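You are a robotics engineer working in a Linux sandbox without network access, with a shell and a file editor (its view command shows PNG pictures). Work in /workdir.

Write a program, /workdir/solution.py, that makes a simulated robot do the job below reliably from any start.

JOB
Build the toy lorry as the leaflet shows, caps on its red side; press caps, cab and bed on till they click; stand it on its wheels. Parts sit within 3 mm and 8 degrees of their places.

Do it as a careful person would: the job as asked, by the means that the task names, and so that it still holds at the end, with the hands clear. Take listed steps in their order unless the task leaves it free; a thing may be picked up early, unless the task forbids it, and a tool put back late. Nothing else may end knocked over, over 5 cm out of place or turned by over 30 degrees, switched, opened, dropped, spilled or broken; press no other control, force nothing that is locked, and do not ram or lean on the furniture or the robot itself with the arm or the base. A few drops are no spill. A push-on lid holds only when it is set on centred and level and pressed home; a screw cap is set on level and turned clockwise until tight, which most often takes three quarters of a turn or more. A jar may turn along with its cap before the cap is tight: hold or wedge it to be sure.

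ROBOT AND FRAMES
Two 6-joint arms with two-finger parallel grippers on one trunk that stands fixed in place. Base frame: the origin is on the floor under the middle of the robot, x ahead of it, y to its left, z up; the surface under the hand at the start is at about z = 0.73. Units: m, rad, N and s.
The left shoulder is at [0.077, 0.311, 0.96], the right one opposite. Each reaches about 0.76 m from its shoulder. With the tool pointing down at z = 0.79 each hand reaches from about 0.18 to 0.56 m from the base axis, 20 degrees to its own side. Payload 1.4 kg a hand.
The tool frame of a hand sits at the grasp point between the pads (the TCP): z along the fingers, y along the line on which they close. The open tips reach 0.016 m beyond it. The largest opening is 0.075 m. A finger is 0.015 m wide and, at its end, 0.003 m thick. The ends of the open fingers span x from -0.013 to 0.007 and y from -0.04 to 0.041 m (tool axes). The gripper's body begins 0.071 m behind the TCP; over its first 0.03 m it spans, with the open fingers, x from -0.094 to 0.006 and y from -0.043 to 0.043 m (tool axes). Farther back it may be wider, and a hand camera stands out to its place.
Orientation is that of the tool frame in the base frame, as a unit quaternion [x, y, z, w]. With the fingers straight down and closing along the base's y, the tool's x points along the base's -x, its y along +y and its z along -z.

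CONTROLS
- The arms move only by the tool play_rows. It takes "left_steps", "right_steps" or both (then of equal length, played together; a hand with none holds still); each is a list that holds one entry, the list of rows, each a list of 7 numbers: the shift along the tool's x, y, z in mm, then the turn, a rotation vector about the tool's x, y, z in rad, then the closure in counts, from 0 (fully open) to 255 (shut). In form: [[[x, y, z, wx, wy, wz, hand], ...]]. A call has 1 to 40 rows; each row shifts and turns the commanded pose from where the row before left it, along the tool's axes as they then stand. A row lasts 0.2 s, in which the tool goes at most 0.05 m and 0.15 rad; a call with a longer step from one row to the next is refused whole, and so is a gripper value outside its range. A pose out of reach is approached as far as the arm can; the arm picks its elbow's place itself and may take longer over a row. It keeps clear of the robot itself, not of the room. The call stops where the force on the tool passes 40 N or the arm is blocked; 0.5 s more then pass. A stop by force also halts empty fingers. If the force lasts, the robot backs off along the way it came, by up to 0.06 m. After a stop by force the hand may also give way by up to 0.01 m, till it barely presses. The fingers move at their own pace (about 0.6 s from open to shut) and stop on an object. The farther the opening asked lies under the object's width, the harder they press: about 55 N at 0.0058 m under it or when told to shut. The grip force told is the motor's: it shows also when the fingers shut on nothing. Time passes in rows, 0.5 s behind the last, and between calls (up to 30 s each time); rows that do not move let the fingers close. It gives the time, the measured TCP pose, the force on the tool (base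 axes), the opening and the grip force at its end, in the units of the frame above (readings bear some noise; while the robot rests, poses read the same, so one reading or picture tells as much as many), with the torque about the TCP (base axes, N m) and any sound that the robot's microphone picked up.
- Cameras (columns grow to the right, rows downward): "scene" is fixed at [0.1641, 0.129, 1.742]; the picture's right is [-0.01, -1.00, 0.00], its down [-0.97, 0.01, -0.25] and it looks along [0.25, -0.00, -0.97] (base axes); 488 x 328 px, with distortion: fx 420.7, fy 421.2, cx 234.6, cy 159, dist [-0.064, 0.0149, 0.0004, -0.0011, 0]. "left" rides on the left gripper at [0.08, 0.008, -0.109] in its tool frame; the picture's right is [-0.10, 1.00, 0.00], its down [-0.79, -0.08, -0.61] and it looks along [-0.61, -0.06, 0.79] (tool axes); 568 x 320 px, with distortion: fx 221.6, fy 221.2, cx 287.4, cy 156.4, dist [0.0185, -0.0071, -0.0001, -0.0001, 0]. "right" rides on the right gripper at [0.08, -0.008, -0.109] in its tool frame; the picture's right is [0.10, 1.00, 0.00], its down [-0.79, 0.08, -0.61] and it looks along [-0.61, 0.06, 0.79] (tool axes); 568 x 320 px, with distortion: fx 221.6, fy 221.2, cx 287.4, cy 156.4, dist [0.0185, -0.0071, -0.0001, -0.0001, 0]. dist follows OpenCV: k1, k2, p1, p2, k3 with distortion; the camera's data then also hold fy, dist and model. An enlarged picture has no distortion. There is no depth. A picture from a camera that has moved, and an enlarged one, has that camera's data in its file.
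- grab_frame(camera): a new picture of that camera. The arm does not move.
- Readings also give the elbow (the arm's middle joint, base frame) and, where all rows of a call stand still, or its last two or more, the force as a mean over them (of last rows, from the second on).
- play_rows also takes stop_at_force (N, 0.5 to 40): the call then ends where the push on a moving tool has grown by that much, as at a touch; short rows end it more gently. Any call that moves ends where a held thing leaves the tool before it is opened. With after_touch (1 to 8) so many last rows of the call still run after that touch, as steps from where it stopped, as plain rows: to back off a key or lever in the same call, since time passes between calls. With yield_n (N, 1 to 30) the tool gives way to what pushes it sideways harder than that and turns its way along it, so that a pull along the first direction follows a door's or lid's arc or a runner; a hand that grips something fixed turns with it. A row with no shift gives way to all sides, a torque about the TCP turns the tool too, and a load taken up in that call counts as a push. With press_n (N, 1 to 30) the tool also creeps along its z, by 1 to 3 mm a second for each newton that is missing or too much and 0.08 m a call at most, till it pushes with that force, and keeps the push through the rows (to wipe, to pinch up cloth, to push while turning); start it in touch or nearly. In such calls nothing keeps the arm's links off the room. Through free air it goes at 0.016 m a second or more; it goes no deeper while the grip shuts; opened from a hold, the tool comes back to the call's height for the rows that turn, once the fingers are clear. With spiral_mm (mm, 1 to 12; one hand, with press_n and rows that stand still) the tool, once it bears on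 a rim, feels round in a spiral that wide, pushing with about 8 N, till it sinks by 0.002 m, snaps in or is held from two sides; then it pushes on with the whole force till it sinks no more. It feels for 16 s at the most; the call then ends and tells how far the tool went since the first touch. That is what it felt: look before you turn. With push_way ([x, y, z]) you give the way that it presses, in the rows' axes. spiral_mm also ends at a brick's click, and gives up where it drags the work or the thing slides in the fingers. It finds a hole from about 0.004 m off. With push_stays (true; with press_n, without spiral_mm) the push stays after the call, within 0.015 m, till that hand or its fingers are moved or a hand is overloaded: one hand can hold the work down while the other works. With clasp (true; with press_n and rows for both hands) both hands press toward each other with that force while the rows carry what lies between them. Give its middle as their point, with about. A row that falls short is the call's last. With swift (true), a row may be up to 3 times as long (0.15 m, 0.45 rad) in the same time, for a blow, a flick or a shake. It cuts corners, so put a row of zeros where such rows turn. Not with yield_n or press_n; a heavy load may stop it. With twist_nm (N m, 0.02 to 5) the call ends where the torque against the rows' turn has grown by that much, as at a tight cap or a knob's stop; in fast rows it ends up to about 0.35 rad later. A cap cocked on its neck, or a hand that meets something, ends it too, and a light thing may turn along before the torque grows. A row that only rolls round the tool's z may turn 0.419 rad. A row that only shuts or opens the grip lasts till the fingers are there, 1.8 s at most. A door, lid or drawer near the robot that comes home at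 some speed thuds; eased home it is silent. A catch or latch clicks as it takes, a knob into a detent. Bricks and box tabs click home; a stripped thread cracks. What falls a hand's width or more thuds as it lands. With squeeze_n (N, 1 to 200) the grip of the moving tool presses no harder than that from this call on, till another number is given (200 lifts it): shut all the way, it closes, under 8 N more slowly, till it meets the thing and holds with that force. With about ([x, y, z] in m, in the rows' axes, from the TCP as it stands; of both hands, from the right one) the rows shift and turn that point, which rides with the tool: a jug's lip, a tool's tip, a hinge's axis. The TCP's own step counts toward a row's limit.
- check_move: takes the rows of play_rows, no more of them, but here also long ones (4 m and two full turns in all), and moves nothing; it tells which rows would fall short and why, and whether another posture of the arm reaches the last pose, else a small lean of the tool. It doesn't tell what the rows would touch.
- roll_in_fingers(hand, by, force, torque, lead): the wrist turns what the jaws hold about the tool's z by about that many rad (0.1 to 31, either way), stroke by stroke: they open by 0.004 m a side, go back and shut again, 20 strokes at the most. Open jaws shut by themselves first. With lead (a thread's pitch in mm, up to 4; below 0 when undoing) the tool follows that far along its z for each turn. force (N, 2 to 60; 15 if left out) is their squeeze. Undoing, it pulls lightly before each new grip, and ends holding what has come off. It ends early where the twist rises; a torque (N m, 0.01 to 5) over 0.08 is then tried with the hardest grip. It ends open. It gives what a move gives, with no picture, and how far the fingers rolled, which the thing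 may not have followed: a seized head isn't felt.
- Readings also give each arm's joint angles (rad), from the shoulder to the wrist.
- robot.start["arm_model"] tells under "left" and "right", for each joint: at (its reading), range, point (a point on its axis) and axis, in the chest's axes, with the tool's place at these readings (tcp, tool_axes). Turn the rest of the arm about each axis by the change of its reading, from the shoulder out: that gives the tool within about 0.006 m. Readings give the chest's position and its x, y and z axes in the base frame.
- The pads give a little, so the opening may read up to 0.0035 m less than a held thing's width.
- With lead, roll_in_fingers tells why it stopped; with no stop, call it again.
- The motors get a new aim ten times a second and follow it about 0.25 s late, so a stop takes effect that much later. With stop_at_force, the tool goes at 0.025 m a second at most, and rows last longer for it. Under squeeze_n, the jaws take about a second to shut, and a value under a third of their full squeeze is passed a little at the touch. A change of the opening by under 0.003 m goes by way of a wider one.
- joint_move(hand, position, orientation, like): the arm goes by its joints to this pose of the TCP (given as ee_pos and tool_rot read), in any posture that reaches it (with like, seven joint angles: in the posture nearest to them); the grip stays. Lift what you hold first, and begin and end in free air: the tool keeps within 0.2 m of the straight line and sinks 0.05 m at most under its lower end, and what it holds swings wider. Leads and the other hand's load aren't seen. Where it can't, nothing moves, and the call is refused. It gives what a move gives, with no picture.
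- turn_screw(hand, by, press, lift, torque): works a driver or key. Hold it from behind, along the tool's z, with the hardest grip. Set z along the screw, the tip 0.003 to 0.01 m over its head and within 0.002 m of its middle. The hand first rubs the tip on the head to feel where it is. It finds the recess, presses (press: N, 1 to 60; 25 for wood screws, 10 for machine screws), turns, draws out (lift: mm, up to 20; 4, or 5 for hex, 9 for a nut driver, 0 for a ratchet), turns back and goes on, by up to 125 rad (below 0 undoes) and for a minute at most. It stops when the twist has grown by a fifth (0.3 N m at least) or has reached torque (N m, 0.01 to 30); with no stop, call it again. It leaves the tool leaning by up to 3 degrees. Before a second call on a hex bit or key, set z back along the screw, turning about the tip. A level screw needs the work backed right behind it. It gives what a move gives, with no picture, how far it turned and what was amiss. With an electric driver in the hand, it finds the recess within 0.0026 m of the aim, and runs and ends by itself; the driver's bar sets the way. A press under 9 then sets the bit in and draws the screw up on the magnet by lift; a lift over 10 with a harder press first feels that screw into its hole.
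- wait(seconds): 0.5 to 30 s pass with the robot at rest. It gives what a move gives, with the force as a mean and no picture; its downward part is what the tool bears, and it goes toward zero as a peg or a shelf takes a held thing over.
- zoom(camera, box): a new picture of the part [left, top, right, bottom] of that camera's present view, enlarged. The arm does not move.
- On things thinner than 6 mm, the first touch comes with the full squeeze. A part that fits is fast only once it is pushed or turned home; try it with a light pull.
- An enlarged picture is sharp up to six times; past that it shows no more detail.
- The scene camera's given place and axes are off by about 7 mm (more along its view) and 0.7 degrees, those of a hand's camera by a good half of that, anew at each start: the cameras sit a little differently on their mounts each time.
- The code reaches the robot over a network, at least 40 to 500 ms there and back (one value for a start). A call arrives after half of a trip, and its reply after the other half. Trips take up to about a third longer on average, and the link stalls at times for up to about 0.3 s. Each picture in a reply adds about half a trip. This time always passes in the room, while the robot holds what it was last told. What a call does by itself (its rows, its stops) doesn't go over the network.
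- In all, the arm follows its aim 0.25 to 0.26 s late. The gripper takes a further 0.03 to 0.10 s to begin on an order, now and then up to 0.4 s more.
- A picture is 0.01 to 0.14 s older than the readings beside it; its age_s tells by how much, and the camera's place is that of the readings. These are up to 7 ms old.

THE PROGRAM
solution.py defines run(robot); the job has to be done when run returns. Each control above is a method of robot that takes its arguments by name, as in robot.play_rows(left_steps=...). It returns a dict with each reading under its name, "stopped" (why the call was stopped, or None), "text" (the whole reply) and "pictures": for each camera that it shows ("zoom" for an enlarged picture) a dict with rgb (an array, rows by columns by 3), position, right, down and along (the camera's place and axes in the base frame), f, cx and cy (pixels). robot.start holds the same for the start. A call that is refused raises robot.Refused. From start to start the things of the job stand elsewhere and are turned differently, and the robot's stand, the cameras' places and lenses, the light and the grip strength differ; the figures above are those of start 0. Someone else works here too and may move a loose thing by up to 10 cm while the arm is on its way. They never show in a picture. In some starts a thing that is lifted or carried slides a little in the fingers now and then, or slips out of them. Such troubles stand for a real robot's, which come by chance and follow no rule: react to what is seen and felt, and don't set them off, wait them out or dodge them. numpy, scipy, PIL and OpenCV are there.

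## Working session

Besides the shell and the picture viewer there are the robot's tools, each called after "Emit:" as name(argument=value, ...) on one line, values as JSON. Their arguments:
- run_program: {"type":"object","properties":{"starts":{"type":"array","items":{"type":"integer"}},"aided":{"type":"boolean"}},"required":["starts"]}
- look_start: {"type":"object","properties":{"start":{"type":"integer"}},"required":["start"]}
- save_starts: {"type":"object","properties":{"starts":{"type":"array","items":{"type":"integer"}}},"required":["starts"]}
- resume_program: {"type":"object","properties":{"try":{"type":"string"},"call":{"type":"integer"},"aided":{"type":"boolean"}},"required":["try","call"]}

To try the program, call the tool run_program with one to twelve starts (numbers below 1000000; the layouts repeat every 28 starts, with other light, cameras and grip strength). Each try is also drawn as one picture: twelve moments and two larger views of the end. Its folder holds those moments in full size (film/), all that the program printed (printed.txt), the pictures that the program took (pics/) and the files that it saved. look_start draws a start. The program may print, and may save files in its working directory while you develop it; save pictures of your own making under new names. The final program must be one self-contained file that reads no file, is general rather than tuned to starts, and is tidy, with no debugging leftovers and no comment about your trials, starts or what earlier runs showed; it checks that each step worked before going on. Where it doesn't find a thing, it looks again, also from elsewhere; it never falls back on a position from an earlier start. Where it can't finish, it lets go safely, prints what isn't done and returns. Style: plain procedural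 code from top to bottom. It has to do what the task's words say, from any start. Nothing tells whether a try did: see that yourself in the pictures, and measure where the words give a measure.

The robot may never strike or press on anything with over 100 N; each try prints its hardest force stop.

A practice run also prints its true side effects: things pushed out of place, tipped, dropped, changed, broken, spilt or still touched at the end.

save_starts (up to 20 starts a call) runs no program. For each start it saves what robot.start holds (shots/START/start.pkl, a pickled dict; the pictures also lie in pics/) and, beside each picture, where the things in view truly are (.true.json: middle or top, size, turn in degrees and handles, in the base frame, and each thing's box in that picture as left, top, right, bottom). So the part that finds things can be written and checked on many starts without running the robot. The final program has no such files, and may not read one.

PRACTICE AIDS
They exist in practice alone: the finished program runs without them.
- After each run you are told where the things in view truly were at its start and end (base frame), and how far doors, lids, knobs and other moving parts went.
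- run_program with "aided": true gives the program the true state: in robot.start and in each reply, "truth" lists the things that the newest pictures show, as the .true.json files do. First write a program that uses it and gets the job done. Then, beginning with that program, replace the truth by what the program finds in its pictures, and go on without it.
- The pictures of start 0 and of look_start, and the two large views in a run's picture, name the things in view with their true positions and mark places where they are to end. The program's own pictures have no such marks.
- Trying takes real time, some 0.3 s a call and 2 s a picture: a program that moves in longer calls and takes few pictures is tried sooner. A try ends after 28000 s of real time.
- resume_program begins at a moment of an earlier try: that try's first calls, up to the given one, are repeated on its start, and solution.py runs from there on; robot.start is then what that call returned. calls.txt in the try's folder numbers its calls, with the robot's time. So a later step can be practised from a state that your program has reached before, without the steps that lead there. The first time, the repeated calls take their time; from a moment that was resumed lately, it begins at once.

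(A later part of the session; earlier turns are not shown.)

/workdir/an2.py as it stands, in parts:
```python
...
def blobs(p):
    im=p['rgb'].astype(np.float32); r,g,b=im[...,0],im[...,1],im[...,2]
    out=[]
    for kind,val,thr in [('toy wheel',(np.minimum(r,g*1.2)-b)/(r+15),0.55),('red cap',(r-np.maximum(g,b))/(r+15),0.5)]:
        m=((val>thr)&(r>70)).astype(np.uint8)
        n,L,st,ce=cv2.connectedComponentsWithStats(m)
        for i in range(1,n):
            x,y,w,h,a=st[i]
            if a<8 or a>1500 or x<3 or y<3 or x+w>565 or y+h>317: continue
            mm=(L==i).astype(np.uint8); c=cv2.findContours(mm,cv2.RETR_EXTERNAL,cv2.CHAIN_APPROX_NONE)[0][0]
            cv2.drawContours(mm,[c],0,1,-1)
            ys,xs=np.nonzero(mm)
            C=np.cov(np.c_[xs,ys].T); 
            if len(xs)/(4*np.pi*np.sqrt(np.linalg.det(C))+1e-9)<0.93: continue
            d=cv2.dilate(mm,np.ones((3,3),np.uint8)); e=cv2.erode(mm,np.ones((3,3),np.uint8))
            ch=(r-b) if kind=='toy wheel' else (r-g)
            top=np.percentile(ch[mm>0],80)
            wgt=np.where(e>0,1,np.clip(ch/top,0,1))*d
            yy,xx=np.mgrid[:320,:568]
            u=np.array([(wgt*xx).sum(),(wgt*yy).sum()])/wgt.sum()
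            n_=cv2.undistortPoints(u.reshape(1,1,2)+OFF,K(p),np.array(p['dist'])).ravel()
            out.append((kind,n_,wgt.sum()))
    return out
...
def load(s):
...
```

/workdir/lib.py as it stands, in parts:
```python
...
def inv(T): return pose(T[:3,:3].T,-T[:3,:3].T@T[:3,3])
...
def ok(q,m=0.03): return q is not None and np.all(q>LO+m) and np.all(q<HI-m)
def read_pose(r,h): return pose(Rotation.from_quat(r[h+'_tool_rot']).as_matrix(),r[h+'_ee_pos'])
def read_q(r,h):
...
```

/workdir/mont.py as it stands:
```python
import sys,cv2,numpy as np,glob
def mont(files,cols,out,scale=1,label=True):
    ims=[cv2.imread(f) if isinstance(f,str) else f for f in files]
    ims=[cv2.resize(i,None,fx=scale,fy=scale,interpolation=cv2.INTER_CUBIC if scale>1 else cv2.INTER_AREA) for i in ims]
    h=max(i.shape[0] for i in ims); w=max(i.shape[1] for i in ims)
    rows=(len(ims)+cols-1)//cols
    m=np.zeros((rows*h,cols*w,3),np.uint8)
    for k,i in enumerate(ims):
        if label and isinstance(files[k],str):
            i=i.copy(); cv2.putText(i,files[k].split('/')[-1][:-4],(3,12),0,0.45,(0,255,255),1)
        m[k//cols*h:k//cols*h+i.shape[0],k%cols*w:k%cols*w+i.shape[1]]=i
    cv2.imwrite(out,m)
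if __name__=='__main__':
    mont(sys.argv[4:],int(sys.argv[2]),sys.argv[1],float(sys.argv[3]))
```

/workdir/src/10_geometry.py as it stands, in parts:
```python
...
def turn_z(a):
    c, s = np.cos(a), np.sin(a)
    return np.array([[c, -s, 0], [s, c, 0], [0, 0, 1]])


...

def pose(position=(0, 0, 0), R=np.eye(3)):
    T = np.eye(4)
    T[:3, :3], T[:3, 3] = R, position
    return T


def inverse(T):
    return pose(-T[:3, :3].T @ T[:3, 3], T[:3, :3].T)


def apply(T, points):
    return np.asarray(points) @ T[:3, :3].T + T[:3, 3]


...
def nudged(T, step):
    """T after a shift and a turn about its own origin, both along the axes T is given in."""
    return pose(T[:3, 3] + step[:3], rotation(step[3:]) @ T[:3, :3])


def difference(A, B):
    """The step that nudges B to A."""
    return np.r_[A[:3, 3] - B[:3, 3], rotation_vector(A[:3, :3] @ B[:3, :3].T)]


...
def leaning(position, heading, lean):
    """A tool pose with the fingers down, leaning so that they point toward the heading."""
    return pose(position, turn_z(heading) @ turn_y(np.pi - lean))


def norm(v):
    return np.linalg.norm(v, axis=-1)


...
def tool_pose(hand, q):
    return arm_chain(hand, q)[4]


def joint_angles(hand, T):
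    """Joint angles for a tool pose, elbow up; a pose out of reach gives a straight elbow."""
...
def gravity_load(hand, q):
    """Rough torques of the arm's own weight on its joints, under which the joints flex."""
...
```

```bash
cd /workdir; cat > src/20_shapes.py <<'E'


# ---------------------------------------------------------------- shapes
# Everything is made of convex shapes. A shape's tone says how it stands out from what is behind it.


def shape(points, tone=None, rounding=0.0, facing=None):
    """A convex shape given in mm; one with a facing is a flat mark seen from that side only."""
    points = np.array(points, float) * MM
    planes = None
    if facing is None:
        planes = np.unique(ConvexHull(points).equations.round(7), axis=0) - [0, 0, 0, rounding * MM]
    return SimpleNamespace(points=points, tone=tone, rounding=rounding * MM, facing=facing, planes=planes)


def block(xs, ys, zs, tone=None, rounding=0.0, facing=None):
    spans = [(low + rounding, high - rounding) for low, high in (xs, ys, zs)]
    return shape(list(itertools.product(*spans)), tone, rounding, facing)


def ring(radius, z, x=0.0, corners=40):
    angles = np.arange(corners) * 2 * np.pi / corners
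    radius = radius * (1 + np.pi**2 / (3 * corners**2))
    return np.c_[x + radius * np.cos(angles), radius * np.sin(angles), np.full(corners, z)]


def drum(radius, low, high, tone=None, x=0.0, corners=40):
    return shape(np.r_[ring(radius, low, x, corners), ring(radius, high, x, corners)], tone)


def disc(radius, z, tone, x=0.0):
    return shape(ring(radius, z, x), tone, facing=UP)


TABLE_Z = 0.73
JIG_TOP, AXLE_LENGTH, AXLE_X = 20 * MM, 110 * MM, 55 * MM
CHASSIS_WIDTH, CHASSIS_DECK, AXLE_HEIGHT = 44 * MM, 18 * MM, 9 * MM
PEGS = (-59, -3, 36, 62)
PEG_LENGTH = 7 * MM
LEAFLET_SLOPE = 62 * DEG


def leaflet_sheet():
    top = 300 * np.array([np.cos(LEAFLET_SLOPE), np.sin(LEAFLET_SLOPE)])
    return [(x, y, z) for x in (-210, 210) for y, z in ((0, 0), top)]


SHAPES = {
    "table": [],
    "wheel": [drum(26, 0, 14, "dark"), disc(12.7, 14, "yellow")],
    "spacer": [drum(5.5, 0, 14, "dark", corners=24), disc(2.3, 13, "dark")],
    "cap": [shape(np.vstack([ring(6, 0, corners=24)] + [ring(3 + 3 * np.cos(a), 12 + 3 * np.sin(a), corners=24)
                                                      for a in np.linspace(0, np.pi / 2, 5)]), "red")],
    "chassis": [block((-85, 85), (-22, 22), (0, 18), "wood"),
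                block((-40, 40), (-22, -22), (3, 15), "red", facing=(0, -1, 0))]
               + [drum(3, 18, 25, x=x, corners=8) for x in PEGS],
    "cab": [block((-30, 30), (-23, 23), (0, 9), "blue"), block((-30, 8), (-23, 23), (9, 50), "blue", 2),
            block((8, 30), (-23, 23), (9, 27), "blue", 2)],
    "bed": [block((-50, 50), (-27, 27), (0, 28), "yellow")],
    "jig": [block((-80, 80), (-22, 22), (0, 20), "wood"), block((-100, 100), (-12, 12), (0, 6))],
    "axle": [shape(np.r_[ring(2, 0, corners=16), ring(2, 107, corners=16), ring(0.8, 110, corners=16)], "steel"),
             disc(6, 0, "light")],
    "leaflet": [shape(leaflet_sheet() + [(x, 193, 0) for x in (-210, 210)]),
                shape(leaflet_sheet(), "light", facing=(0, -np.sin(LEAFLET_SLOPE), np.cos(LEAFLET_SLOPE)))],
}
ROUND = ("wheel", "spacer", "cap", "axle")
HEIGHT = {"wheel": 14 * MM, "spacer": 14 * MM, "cap": 15 * MM, "chassis": 18 * MM, "cab": 50 * MM, "bed": 28 * MM,
          "jig": 20 * MM}
WIDTH = {"wheel": 52 * MM, "spacer": 11 * MM, "cap": 12 * MM, "chassis": 44 * MM, "cab": 46 * MM, "bed": 54 * MM,
         "jig": 44 * MM}
LENGTH = {**WIDTH, "chassis": 170 * MM, "cab": 60 * MM, "bed": 100 * MM, "jig": 160 * MM}
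KIT = {"wheel": 4, "cab": 1, "bed": 1, "chassis": 1, "jig": 1, "cap": 2, "spacer": 4}

# A finger in slices along the tool's z: (z, x of its back, thickness), in mm. Its front is at x = 7.
FINGER = [(16, -4, 3), (7, -9, 4), (-8, -24, 6.5), (-16, -32, 9), (-34, -54, 16), (-49, -89, 22), (-56, -110, 24),
          (-71, -110, 24)]
FULL_OPENING = 75 * MM


def finger_slab(slices, side, opening, tone=None):
    half = opening / MM / 2
    return shape([(x, side * y, z) for z, back, thick in slices for x in (7, back) for y in (half, half + thick)], tone)


def gripper_shapes(opening):
    """The fingers and the body behind them, as far as they hide things from the hand's camera."""
    return [block((-94, 8), (-45, 45), (-95, -68))] + [
        finger_slab(slices, side, opening) for side in (-1, 1) for slices in (FINGER[:3], FINGER[2:5], FINGER[4:])]
E
cat > src/30_filter.py <<'E'


# ---------------------------------------------------------------- what is known: a Kalman filter
# Each arm has 24 unknowns: joint offsets, joint flex, a passing joint error and the camera's seat.
# Each thing has 6: its pose on its parent, which is another thing or a hand.

OFFSET, FLEX, PASSING, SEAT = (slice(6 * k, 6 * k + 6) for k in range(4))
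PASSING_SPREAD = np.array([2.5, 2.0, 2.0, 2.5, 2.5, 2.5]) * 1e-3
PASSING_TRAVEL = np.array([0.01, 0.3, 0.3, 0.3, 0.05, 0.05])
ARM_SPREAD = np.r_[np.array([1.2, 2.5, 2.5, 2.5, 2.0, 2.0]) * DEG, np.array([0, 2.5, 2.5, 10, 15, 0]) * 1e-3,
                   PASSING_SPREAD, [3 * MM] * 3, [0.4 * DEG] * 3]


def spread(shift, turn):
    """Six standard deviations from shifts in mm and turns in degrees."""
    return np.r_[np.broadcast_to(shift, 3) * MM, np.broadcast_to(turn, 3) * DEG]


def lying_spread(kind):
    return spread((50, 50, 0.1), (0.1, 0.1, 0 if kind in ROUND else 15))


def cross_matrix(v):
    return np.array([[0, -v[2], v[1]], [v[2], 0, -v[0]], [-v[1], v[0], 0]])


def to_twist(origin, axes):
    """Maps a step about origin, along axes, to a twist of the base frame."""
    return np.block([[axes, cross_matrix(origin) @ axes], [np.zeros((3, 3)), axes]])


def reset_filter(w):
    """Forgets how sure the filter is but keeps its values."""
    w.P = np.diag(np.concatenate([ARM_SPREAD, ARM_SPREAD] + [thing.spread for thing in w.things])**2)
    for hand, arm in w.arms.items():
        usual = leaning((0.4, 0.15 * OUTWARD[hand], 0.85), 0, 0)
        J = np.linalg.solve(to_twist(usual[:3, 3], np.eye(3)), tool_twists(w, arm, joint_angles(hand, usual)))[:3]
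        w.P -= w.P @ J.T @ np.linalg.solve(J @ w.P @ J.T + np.eye(3) * (10 * MM)**2, J @ w.P)


def rows_of(w, thing):
    first = 48 + 6 * [id(t) for t in w.things].index(id(thing))
    return np.arange(first, first + 6)


def add_thing(w, kind, parent, T, deviations):
    thing = SimpleNamespace(kind=kind, parent=parent, T=T, spread=deviations, shapes=SHAPES[kind], seen=0, missed=0)
    w.things.append(thing)
    w.P = np.pad(w.P, (0, 6))
    w.P[-6:, -6:] = np.diag(deviations**2)
    return thing


def drop_thing(w, thing):
    for child in children(w, thing):
        drop_thing(w, child)
    rows = rows_of(w, thing)
    w.P = np.delete(np.delete(w.P, rows, 0), rows, 1)
    w.things = [t for t in w.things if t is not thing]


def children(w, parent):
    return [thing for thing in w.things if thing.parent is parent]


def family(w, thing):
    return [thing] + [member for child in children(w, thing) for member in family(w, child)]


def loose(w, kind):
    return [thing for thing in children(w, w.table) if thing.kind == kind]


def joint_error(arm, q):
    return arm.x[OFFSET] + arm.x[FLEX] * gravity_load(arm.hand, q) + arm.x[PASSING]


def where(item):
    """The best estimate of a thing's or a tool's true pose."""
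    if item is None:
        return np.eye(4)
    if item.kind == "arm":
        return tool_pose(item.hand, item.q + joint_error(item, item.q))
    return where(item.parent) @ item.T


def reading_for(arm, T):
    """The joint readings at which the tool truly has the pose T."""
    true = joint_angles(arm.hand, T)
    return true - joint_error(arm, true - arm.x[OFFSET])


def camera_pose(arm):
    return where(arm) @ nudged(np.eye(4), arm.x[SEAT]) @ arm.mount


def tool_twists(w, arm, q):
    true = q + joint_error(arm, q)
    T = tool_pose(arm.hand, true)
    steps = [difference(tool_pose(arm.hand, true + 1e-5 * e), T) / 1e-5 for e in np.eye(6)]
    joints = to_twist(T[:3, 3], np.eye(3)) @ np.transpose(steps)
    J = np.zeros((6, len(w.P)))
    J[:, arm.rows[:18]] = np.hstack([joints, joints * gravity_load(arm.hand, q), joints])
    return J


def twists(w, item):
    """How a thing's or a tool's pose depends on the unknowns."""
    if item is None:
        return np.zeros((6, len(w.P)))
    if item.kind == "arm":
        return tool_twists(w, item, item.q)
    J = twists(w, item.parent)
    J[:, rows_of(w, item)] = to_twist(where(item)[:3, 3], where(item.parent)[:3, :3])
    return J


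def camera_twists(w, arm):
    J, T = twists(w, arm), where(arm)
    J[:, arm.rows[SEAT]] = to_twist(T[:3, 3], T[:3, :3])
    return J


def note_joints(w, arm, q):
    """Takes new joint readings; the passing error fades with the way gone."""
    way = abs(q - arm.q) + 0.01 * norm(q - arm.q)
    kept = np.exp(-np.maximum(way / PASSING_TRAVEL, norm(q - arm.q) / 0.6))
    rows = arm.rows[PASSING]
    arm.q = q
    arm.x[PASSING] *= kept
    w.P[rows] *= kept[:, None]
    w.P[:, rows] *= kept
    w.P[rows, rows] += (1 - kept**2) * PASSING_SPREAD**2


def loosen(w, thing, deviations):
    """The thing may have moved on its parent by about so much."""
    rows = rows_of(w, thing)
    w.P[rows, rows] += deviations**2


def seat(w, thing, parent, T, deviations):
    """The thing is known to sit on parent at T."""
    rows = rows_of(w, thing)
    w.P[rows], w.P[:, rows] = 0, 0
    thing.parent, thing.T = parent, T
    loosen(w, thing, deviations)


def hand_over(w, thing, parent):
    """The thing stays where it is and from now on moves with parent."""
    T, frame, rows = where(thing), where(parent), rows_of(w, thing)
    A = np.eye(len(w.P))
    A[rows] = np.linalg.solve(to_twist(T[:3, 3], frame[:3, :3]), twists(w, thing) - twists(w, parent))
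    w.P = A @ w.P @ A.T
    thing.parent, thing.T = parent, inverse(frame) @ T


def learn(w, J, weight, pull):
    """Takes in a measurement of J times the unknowns, given as an information matrix and vector."""
    PJ = w.P @ J.T
    gain = PJ @ np.linalg.inv(np.eye(len(J)) + weight @ J @ PJ)
    step = gain @ pull
    w.P -= gain @ weight @ PJ.T
    w.P = (w.P + w.P.T) / 2
    for arm in w.arms.values():
        arm.x += step[arm.rows]
    for thing, own in zip(w.things, step[48:].reshape(-1, 6)):
        thing.T = nudged(thing.T, own)
E
cat > src/40_vision.py <<'E'


# ---------------------------------------------------------------- measuring in pictures


def tone_of(tone, rgb):
    """A number that is higher on a shape of that tone than around it."""
    r, g, b = rgb[..., 0], rgb[..., 1], rgb[..., 2]
    if tone in ("dark", "light", "steel"):
        return (-0.5 if tone == "dark" else 0.5) * np.log((r + g + b) / 3 + 12)
    more, less = {"yellow": (g, b), "wood": (r, b), "red": (r, g), "blue": (b, r)}[tone]
    return (more - less) / (more + less + 20)


def pixels(view, points):
    return points[..., :2] / points[..., 2:] * view.f + view.centre


def rays(view, uv):
    uv = np.asarray(uv, float)
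    return np.concatenate([(uv - view.centre) / view.f, np.ones(uv.shape[:-1] + (1,))], -1)


def on_level(view, uv, z):
    """Where the sight lines through these pixels meet the level z, in the base frame."""
    C = camera_pose(view.arm)
    along = rays(view, uv) @ C[:3, :3].T
    return C[:3, 3] + along * (z - C[2, 3]) / np.minimum(along[..., 2:], -1e-3)


def in_view(view, uv, margin):
    return np.all((uv > margin) & (uv < np.array(view.rgb.shape[1::-1]) - 1 - margin), axis=-1)


def colours(view, uv):
    grid = uv.reshape(len(uv), -1, 2).astype(np.float32)
    return cv2.remap(view.rgb, grid, None, cv2.INTER_LINEAR, borderMode=cv2.BORDER_REPLICATE).reshape(*uv.shape[:-1], 3)


def solids_in_view(w, view, but):
    """The planes, in the camera's frame, of all that may hide the thing `but`."""
    to_camera = inverse(camera_pose(view.arm))
    bodies = [(where(t), t.shapes, 0.3 * MM) for t in w.things if t is not but]
    if but.kind != "fingertips":
        bodies.append((where(view.arm), gripper_shapes(view.opening), 0.6 * MM))
    return [s.planes @ inverse(to_camera @ T) - [0, 0, 0, margin]
            for T, shapes, margin in bodies for s in shapes if s.planes is not None]


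def crossed(points, planes, reach=0.993):
    """Which sight lines pass through the convex solid before reach times the way to the points."""
    slope = points @ planes[:, :3].T
    meet = -planes[:, 3] / np.where(abs(slope) < 1e-12, 1e-12, slope)
    enter = np.where(slope < 0, meet, 0).max(1, initial=0)
    return enter < np.where(slope >= 0, meet, reach).min(1, initial=reach)


def shape_outline(view, s, M):
    """Points on the outline of one shape at the pose M in the camera's frame, and outward normals in the picture."""
    corners = apply(M, s.points)
    if corners[:, 2].min() < 0.01:
        return None
    if s.facing is not None and M[:3, :3] @ s.facing @ corners.mean(0) > -0.15 * norm(corners.mean(0)):
        return None
    uv = pixels(view, corners)
    order = cv2.convexHull(uv.astype(np.float32), returnPoints=False).ravel()
    ahead = np.roll(order, -1)
    side = uv[ahead] - uv[order]
    ends = np.cumsum(norm(side))
    count = int(np.clip(ends[-1] / 4, 12, 240))
    along = (np.arange(count) + 0.5) * ends[-1] / count
    k = np.searchsorted(ends, along)
    share = (1 - (ends[k] - along) / norm(side[k]))[:, None]
    near, far = corners[order[k]], corners[ahead[k]]
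    share = share * near[:, 2:] / (share * near[:, 2:] + (1 - share) * far[:, 2:])
    points = near + share * (far - near)
    normals = side[k][:, ::-1] * [1, -1] / norm(side[k])[:, None]
    outward = np.c_[normals, -np.sum(normals * points[:, :2], 1) / points[:, 2]]
    return points + s.rounding * outward / norm(outward)[:, None], normals


def outline(view, thing, M, solids):
    """The visible outline: points, normals and which shape each belongs to; and the share that is visible."""
    found, total = [], 0
    own = [(s, s.planes @ inverse(M)) for s in thing.shapes if s.planes is not None]
    for number, s in enumerate(thing.shapes):
        drawn = s.tone and shape_outline(view, s, M)
        if not drawn:
            continue
        points, normals = drawn
        beside = [rays(view, pixels(view, points) + k * normals) * points[:, 2:] for k in (-2, 2)]
        keep = np.ones(len(points), bool)
        for other, planes in own:
            if other is not s and s.facing is None:
                keep &= ~crossed(beside[1], planes, 9)
        total += keep.sum()
        keep &= in_view(view, pixels(view, points), 4)
        for planes in solids:
            keep &= ~crossed(beside[1], planes) & ~crossed(beside[0], planes, 0.97)
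        found.append((points[keep], normals[keep], np.full(keep.sum(), number)))
    if not found:
        return np.zeros((0, 3)), np.zeros((0, 2)), np.zeros(0, int), 0.0
    points, normals, numbers = (np.concatenate(part) for part in zip(*found))
    return points, normals, numbers, len(points) / max(total, 1)


def edge_profiles(view, thing, points, normals, numbers, reach):
    """Across each outline point, from -reach to reach pixels: how like its edge it looks, and the colour slope."""
    across = np.arange(-reach - 2, reach + 3)[:, None, None] * normals[:, None, None]
    along = np.array([-1.5, 0, 1.5])[:, None] * (normals[:, ::-1] * [1, -1])[:, None, None]
    rgb = colours(view, pixels(view, points)[:, None, None] + across + along).mean(2)
    score = np.zeros((len(points), 2 * reach + 1))
    for number in np.unique(numbers):
        tone, own = thing.shapes[number].tone, numbers == number
        level = tone_of(tone, rgb[own])
        drop = (level[:, :-4] + 2 * level[:, 1:-3] - 2 * level[:, 3:-1] - level[:, 4:]) / 3
        score[own] = abs(drop) if tone == "steel" else drop
    slope = norm(rgb[:, 3:-1] - rgb[:, 1:-3])
    return np.maximum(score, 0) / (abs(score) + 0.08), slope


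def best_shift(score, normals, reach):
    """The shift in the picture that lays the most outline points on edges."""
    steps = np.arange(-reach, reach + 1)
    shifts = np.stack(np.meshgrid(steps, steps), -1).reshape(-1, 2)
    shifts = shifts[norm(shifts) <= reach]
    places = np.rint(shifts @ normals.T).astype(int) + reach
    total = score[np.arange(len(normals)), places].mean(1) * (1 - 0.15 * (norm(shifts) / reach)**2)
    return shifts[total.argmax()]


def nearest_edges(score, slope, expected, width):
    """For each outline point the offset of its edge, to a fraction of a pixel, and the edge's strength."""
    reach = score.shape[1] // 2
    offsets, rows = np.arange(-reach, reach + 1), np.arange(len(score))
    peak = (score * np.exp(-0.5 * ((offsets - expected[:, None]) / width)**2)).argmax(1)
    strength = score[rows, peak]
    peak = np.where(abs(offsets - offsets[peak, None]) <= 1, slope * (score + 0.1), -1)[:, 1:-1].argmax(1) + 1
    before, top, after = (slope[rows, peak + k] for k in (-1, 0, 1))
    fraction = 0.5 * (before - after) / np.minimum(before + after - 2 * top, -1e-6)
    return offsets[peak] + np.clip(fraction, -1, 1), strength


def edge_equations(view, thing, M, points, normals, numbers):
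    """How each edge offset changes with a step of M, and with a bias in the size of its shape."""
    along = np.c_[normals, -np.sum(normals * points[:, :2], 1) / points[:, 2]] * view.f / points[:, 2:]
    return np.hstack([along, np.cross(points - M[:3, 3], along), np.eye(len(thing.shapes))[numbers]])


def fit(w, view, thing, start=None, reach=None):
    """Fits a thing's outline to the picture, from its estimated pose or from start. None if it is hidden."""
    C = camera_pose(view.arm)
    expected = inverse(C) @ where(thing)
    M = expected if start is None else inverse(C) @ start
    J = np.linalg.solve(to_twist(where(thing)[:3, 3], C[:3, :3]), twists(w, thing) - camera_twists(w, view.arm))
    doubt = J @ w.P @ J.T + np.diag(spread(0.15, 0.1)**2)
    if reach is None:
        reach = 3 + 3 * view.f * np.sqrt(np.trace(doubt[:3, :3])) / norm(M[:3, 3])
    solids = solids_in_view(w, view, thing)
    prior = np.eye(6 + len(thing.shapes)) / 0.3**2
    prior[:6, :6] = np.linalg.inv(doubt)
    for width in (None, 4, 2.5, 1.5, 1.5):
        points, normals, numbers, share = outline(view, thing, M, solids)
        if len(points) < 8:
            return None
        span = int(2 * width + 1 if width else np.clip(reach, 4, 45))
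        score, slope = edge_profiles(view, thing, points, normals, numbers, span)
        guess = np.zeros(len(points)) if width else normals @ best_shift(score, normals, span)
        width = width or np.clip(span / 4, 2, 6)
        offsets, strength = nearest_edges(score, slope, guess, width)
        A = edge_equations(view, thing, M, points, normals, numbers)
        gone = np.r_[difference(M, expected), np.zeros(len(thing.shapes))]
        for _ in range(4):
            trust = strength**2 / (1 + ((offsets - guess) / (0.5 * width))**2)**2 / 0.45**2
            step = np.linalg.solve(A.T * trust @ A + prior, A.T @ (trust * offsets) - prior @ gone)
            guess = A @ step
        linear_about, M = M, nudged(M, step[:6])
    H, pull = A.T * trust @ A, A.T @ (trust * offsets)
    blend = H[:6, 6:] @ np.linalg.inv(H[6:, 6:] + prior[6:, 6:])
    weight = H[:6, :6] - blend @ H[6:, :6]
    pull = pull[:6] - blend @ pull[6:] + weight @ difference(linear_about, expected)
    soften = np.linalg.inv(np.eye(6) + weight * spread(0.12, 0.12)**2)
    agree = (abs(offsets - guess) < 1.2) & (strength > 0.3)
    moved = difference(M, expected)
    return SimpleNamespace(J=J, weight=soften @ weight, pull=soften @ pull, support=agree.mean(), share=share,
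                           surprise=np.sqrt(moved @ prior[:6, :6] @ moved), pose=C @ M, count=len(points))


def accept(w, thing, found):
    learn(w, found.J, found.weight, found.pull)
    thing.seen += 1
    thing.missed = 0
E
cat > build.py <<'E'
import glob,sys
src=''.join(open(f).read() for f in sorted(glob.glob('/workdir/src/[0-9]*.py')))
open('/workdir/core.py','w').write(src)
if len(sys.argv)>1 and sys.argv[1]=='final': open('/workdir/solution.py','w').write(src)
elif len(sys.argv)>1: open('/workdir/solution.py','w').write(src+'\n\n'+open('/workdir/src/dev.py').read()+'\n'+''.join(a+'\n' for a in sys.argv[2:]))
E
python3 build.py; cat > t_dim.py <<'E'
from core import *
import core,pickle,sys
from mont import mont
np.set_printoptions(precision=3,suppress=True,linewidth=200)
NAMES={'toy wheel':'wheel','short spacer':'spacer','red cap':'cap','lorry chassis':'chassis','lorry cab':'cab','load bed':'bed','steel axle':'axle'}
def camT(p):
    R=np.array([p['right'],p['down'],p['along']]).T; U,_,V=np.linalg.svd(R); return pose(p['position'],U@V)
def readT(r,h): return pose(r[h+'_ee_pos'],Rotation.from_quat(r[h+'_tool_rot']).as_matrix())
def world():
    w=SimpleNamespace(things=[],arms={})
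    for k,h in enumerate(HANDS):
        w.arms[h]=SimpleNamespace(kind='arm',hand=h,x=np.zeros(24),rows=np.arange(24)+24*k,q=np.array([0,.4,1.5,1.2,0,0.]),mount=None)
    w.P=np.zeros((48,48)); reset_filter(w)
    w.table=add_thing(w,'table',None,pose((0,0,.73)),spread(0,0)); return w
def mkview(w,l,key,gain,off=0.5):
    arm=w.arms[l['h']]; p=l[key]
    if arm.mount is None: arm.mount=inverse(readT(l['r'],l['h']))@camT(p)
    note_joints(w,arm,joint_angles(l['h'],camT(p)@inverse(arm.mount)))
    rgb=p['rgb']
    if 'dist' in p:
        K=np.array([[p['f'],0,p['cx']-off],[0,p['fy'],p['cy']-off],[0,0,1]]); K2=K.copy(); K2[1,1]=p['f']
        rgb=cv2.undistort(rgb,K,np.array(p['dist']),None,K2)
    return SimpleNamespace(arm=arm,rgb=(rgb*gain).astype(np.float32),f=p['f'],centre=np.array([p['cx'],p['cy']])-off,opening=l['r'][l['h']+'_width'])
def draw(w,view,things=None,scale=2,gam=0.7):
    im=np.clip(255*(view.rgb[:,:,::-1]/255)**gam,0,255).astype(np.uint8); im=cv2.resize(im,None,fx=scale,fy=scale,interpolation=cv2.INTER_CUBIC)
    C=camera_pose(view.arm)
    for t in things or w.things:
        if not t.shapes: continue
        p,n,k,sh=outline(view,t,inverse(C)@where(t),solids_in_view(w,view,t))
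        for u in pixels(view,p): cv2.circle(im,tuple(int(x) for x in np.rint((u+.5)*scale-.5)),1,(0,255,0),-1)
    return im
def truth_things(w,log,extra=()):
    seen={}
    for l in log:
        for t in l['truth']:
            if t['name'] in NAMES: seen[tuple(t['centre'])]=t
    ax=[t for t in seen.values() if t['name']=='steel axle']
    c=np.mean([t['centre'] for t in ax],0)
    jig=add_thing(w,'jig',w.table,pose((c[0],c[1],0),turn_z(ax[0]['yaw']*DEG)),spread((.3,.3,0.05),0.05))
    for s in (-1,1): add_thing(w,'axle',jig,pose((s*AXLE_X,0,JIG_TOP)),spread(0.2,0.1))
    for t in seen.values():
        k=NAMES[t['name']]
        if k!='axle': add_thing(w,k,w.table,pose((*t['centre'][:2],0),turn_z(t['yaw']*DEG)),spread((.4,.4,.05),(.05,.05,0 if k in ROUND else .4)))
def gains(log,h):
    c=np.median(np.concatenate([l['pic']['rgb'][20:130,150:420].reshape(-1,3) for l in log if l['h']==h]),0); return c.mean()/c
if __name__=='__main__':
    import time
    log=pickle.load(open(f'runs/008_start{sys.argv[1]}/log.pkl','rb'))
    w=world(); truth_things(w,log); G={h:gains(log,h) for h in HANDS}; print(G)
    order=['wheel','bed','cab','chassis','jig','cap','spacer','axle']
    for rep in range(2):
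      ims=[]; t0=time.time()
      for i,l in enumerate(log):
        for key in ['pic','zoom']:
            v=mkview(w,l,key,G[l['h']]); out=''
            for t in sorted(w.things[1:],key=lambda t:order.index(t.kind)):
                f=fit(w,v,t)
                if f is None or f.share<0.3: continue
                good=f.support>0.6 and f.surprise<6 and t.kind not in('jig',)
                if good: accept(w,t,f)
                out+=' %s %.2f/%.1f'%(t.kind[:3],f.support,f.surprise)
            if rep and key=='zoom': print(i,out); ims.append(draw(w,v,scale=1.5))
      print(time.time()-t0)
    for a in w.arms.values(): print(a.x[:6]/DEG,a.x[FLEX]*1e3,a.x[SEAT][:3]/MM,a.x[SEAT][3:]/DEG)
    pickle.dump((w,G),open('v/w.pkl','wb'))
    mont([ims[int(i)] for i in sys.argv[2:]],2,'v/m.png')
E
python3 t_dim.py 1 0 3 7 8 9 10 13 15
```

```text
{'left': array([0.918, 0.981, 1.122]), 'right': array([0.896, 0.99 , 1.144])}
8.747970819473267
0  whe 0.82/0.4 cab 0.93/0.3 cha 0.98/0.8 jig 0.76/1.2 spa 0.71/0.7
1  cha 0.97/2.5 jig 0.50/1.0 cap 1.00/0.6 spa 0.67/0.2 axl 0.95/1.6
2  whe 0.96/0.7 cha 0.96/0.6 cap 1.00/0.5 cap 1.00/0.7 spa 0.70/0.5
3  whe 1.00/0.2 whe 1.00/0.3 whe 0.77/0.4 cab 1.00/0.7 cha 0.96/1.7 jig 0.78/1.2 cap 1.00/0.2 spa 0.68/0.1 spa 0.75/0.7 spa 0.75/0.4 axl 0.97/0.1 axl 0.97/0.6
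4  cap 0.71/6.6
5  cap 0.06/3.5
6  cap 0.86/7.1
7  cap 0.01/1.2
8  cab 0.92/2.7
9  cab 0.90/3.8
10  bed 0.74/1.6 cap 1.00/0.6
11  bed 1.00/3.8
12  bed 0.76/12.1 cap 0.12/0.1
13  jig 0.84/4.4 spa 1.00/1.1 spa 1.00/1.4 axl 0.94/1.8
14  spa 1.00/1.4 axl 0.99/0.5 axl 0.71/0.9
15  whe 1.00/1.2 spa 1.00/0.5
16  whe 0.99/1.5 spa 1.00/0.9
17  whe 1.00/1.2 spa 1.00/0.2
18  whe 1.00/2.8 spa 0.98/0.5 spa 1.00/1.0
19  spa 0.98/0.7
20  spa 0.70/1.6
21  cap 1.00/1.1
22  cap 1.00/1.6
23  cap 1.00/1.7
24  cap 0.99/1.8
11.139809846878052
[-0.14  -2.338  1.741 -1.81   0.206 -0.723] [ 0.     2.494 -0.921 16.102 15.413  0.   ] [0.045 0.987 6.692] [-0.23  -0.225 -0.045]
[ 1.615 -4.225  2.139 -3.158  2.217  1.525] [  0.      4.647   1.09   20.109 -50.775   0.   ] [-2.533  3.652  5.669] [-0.654 -0.192  0.019]
```

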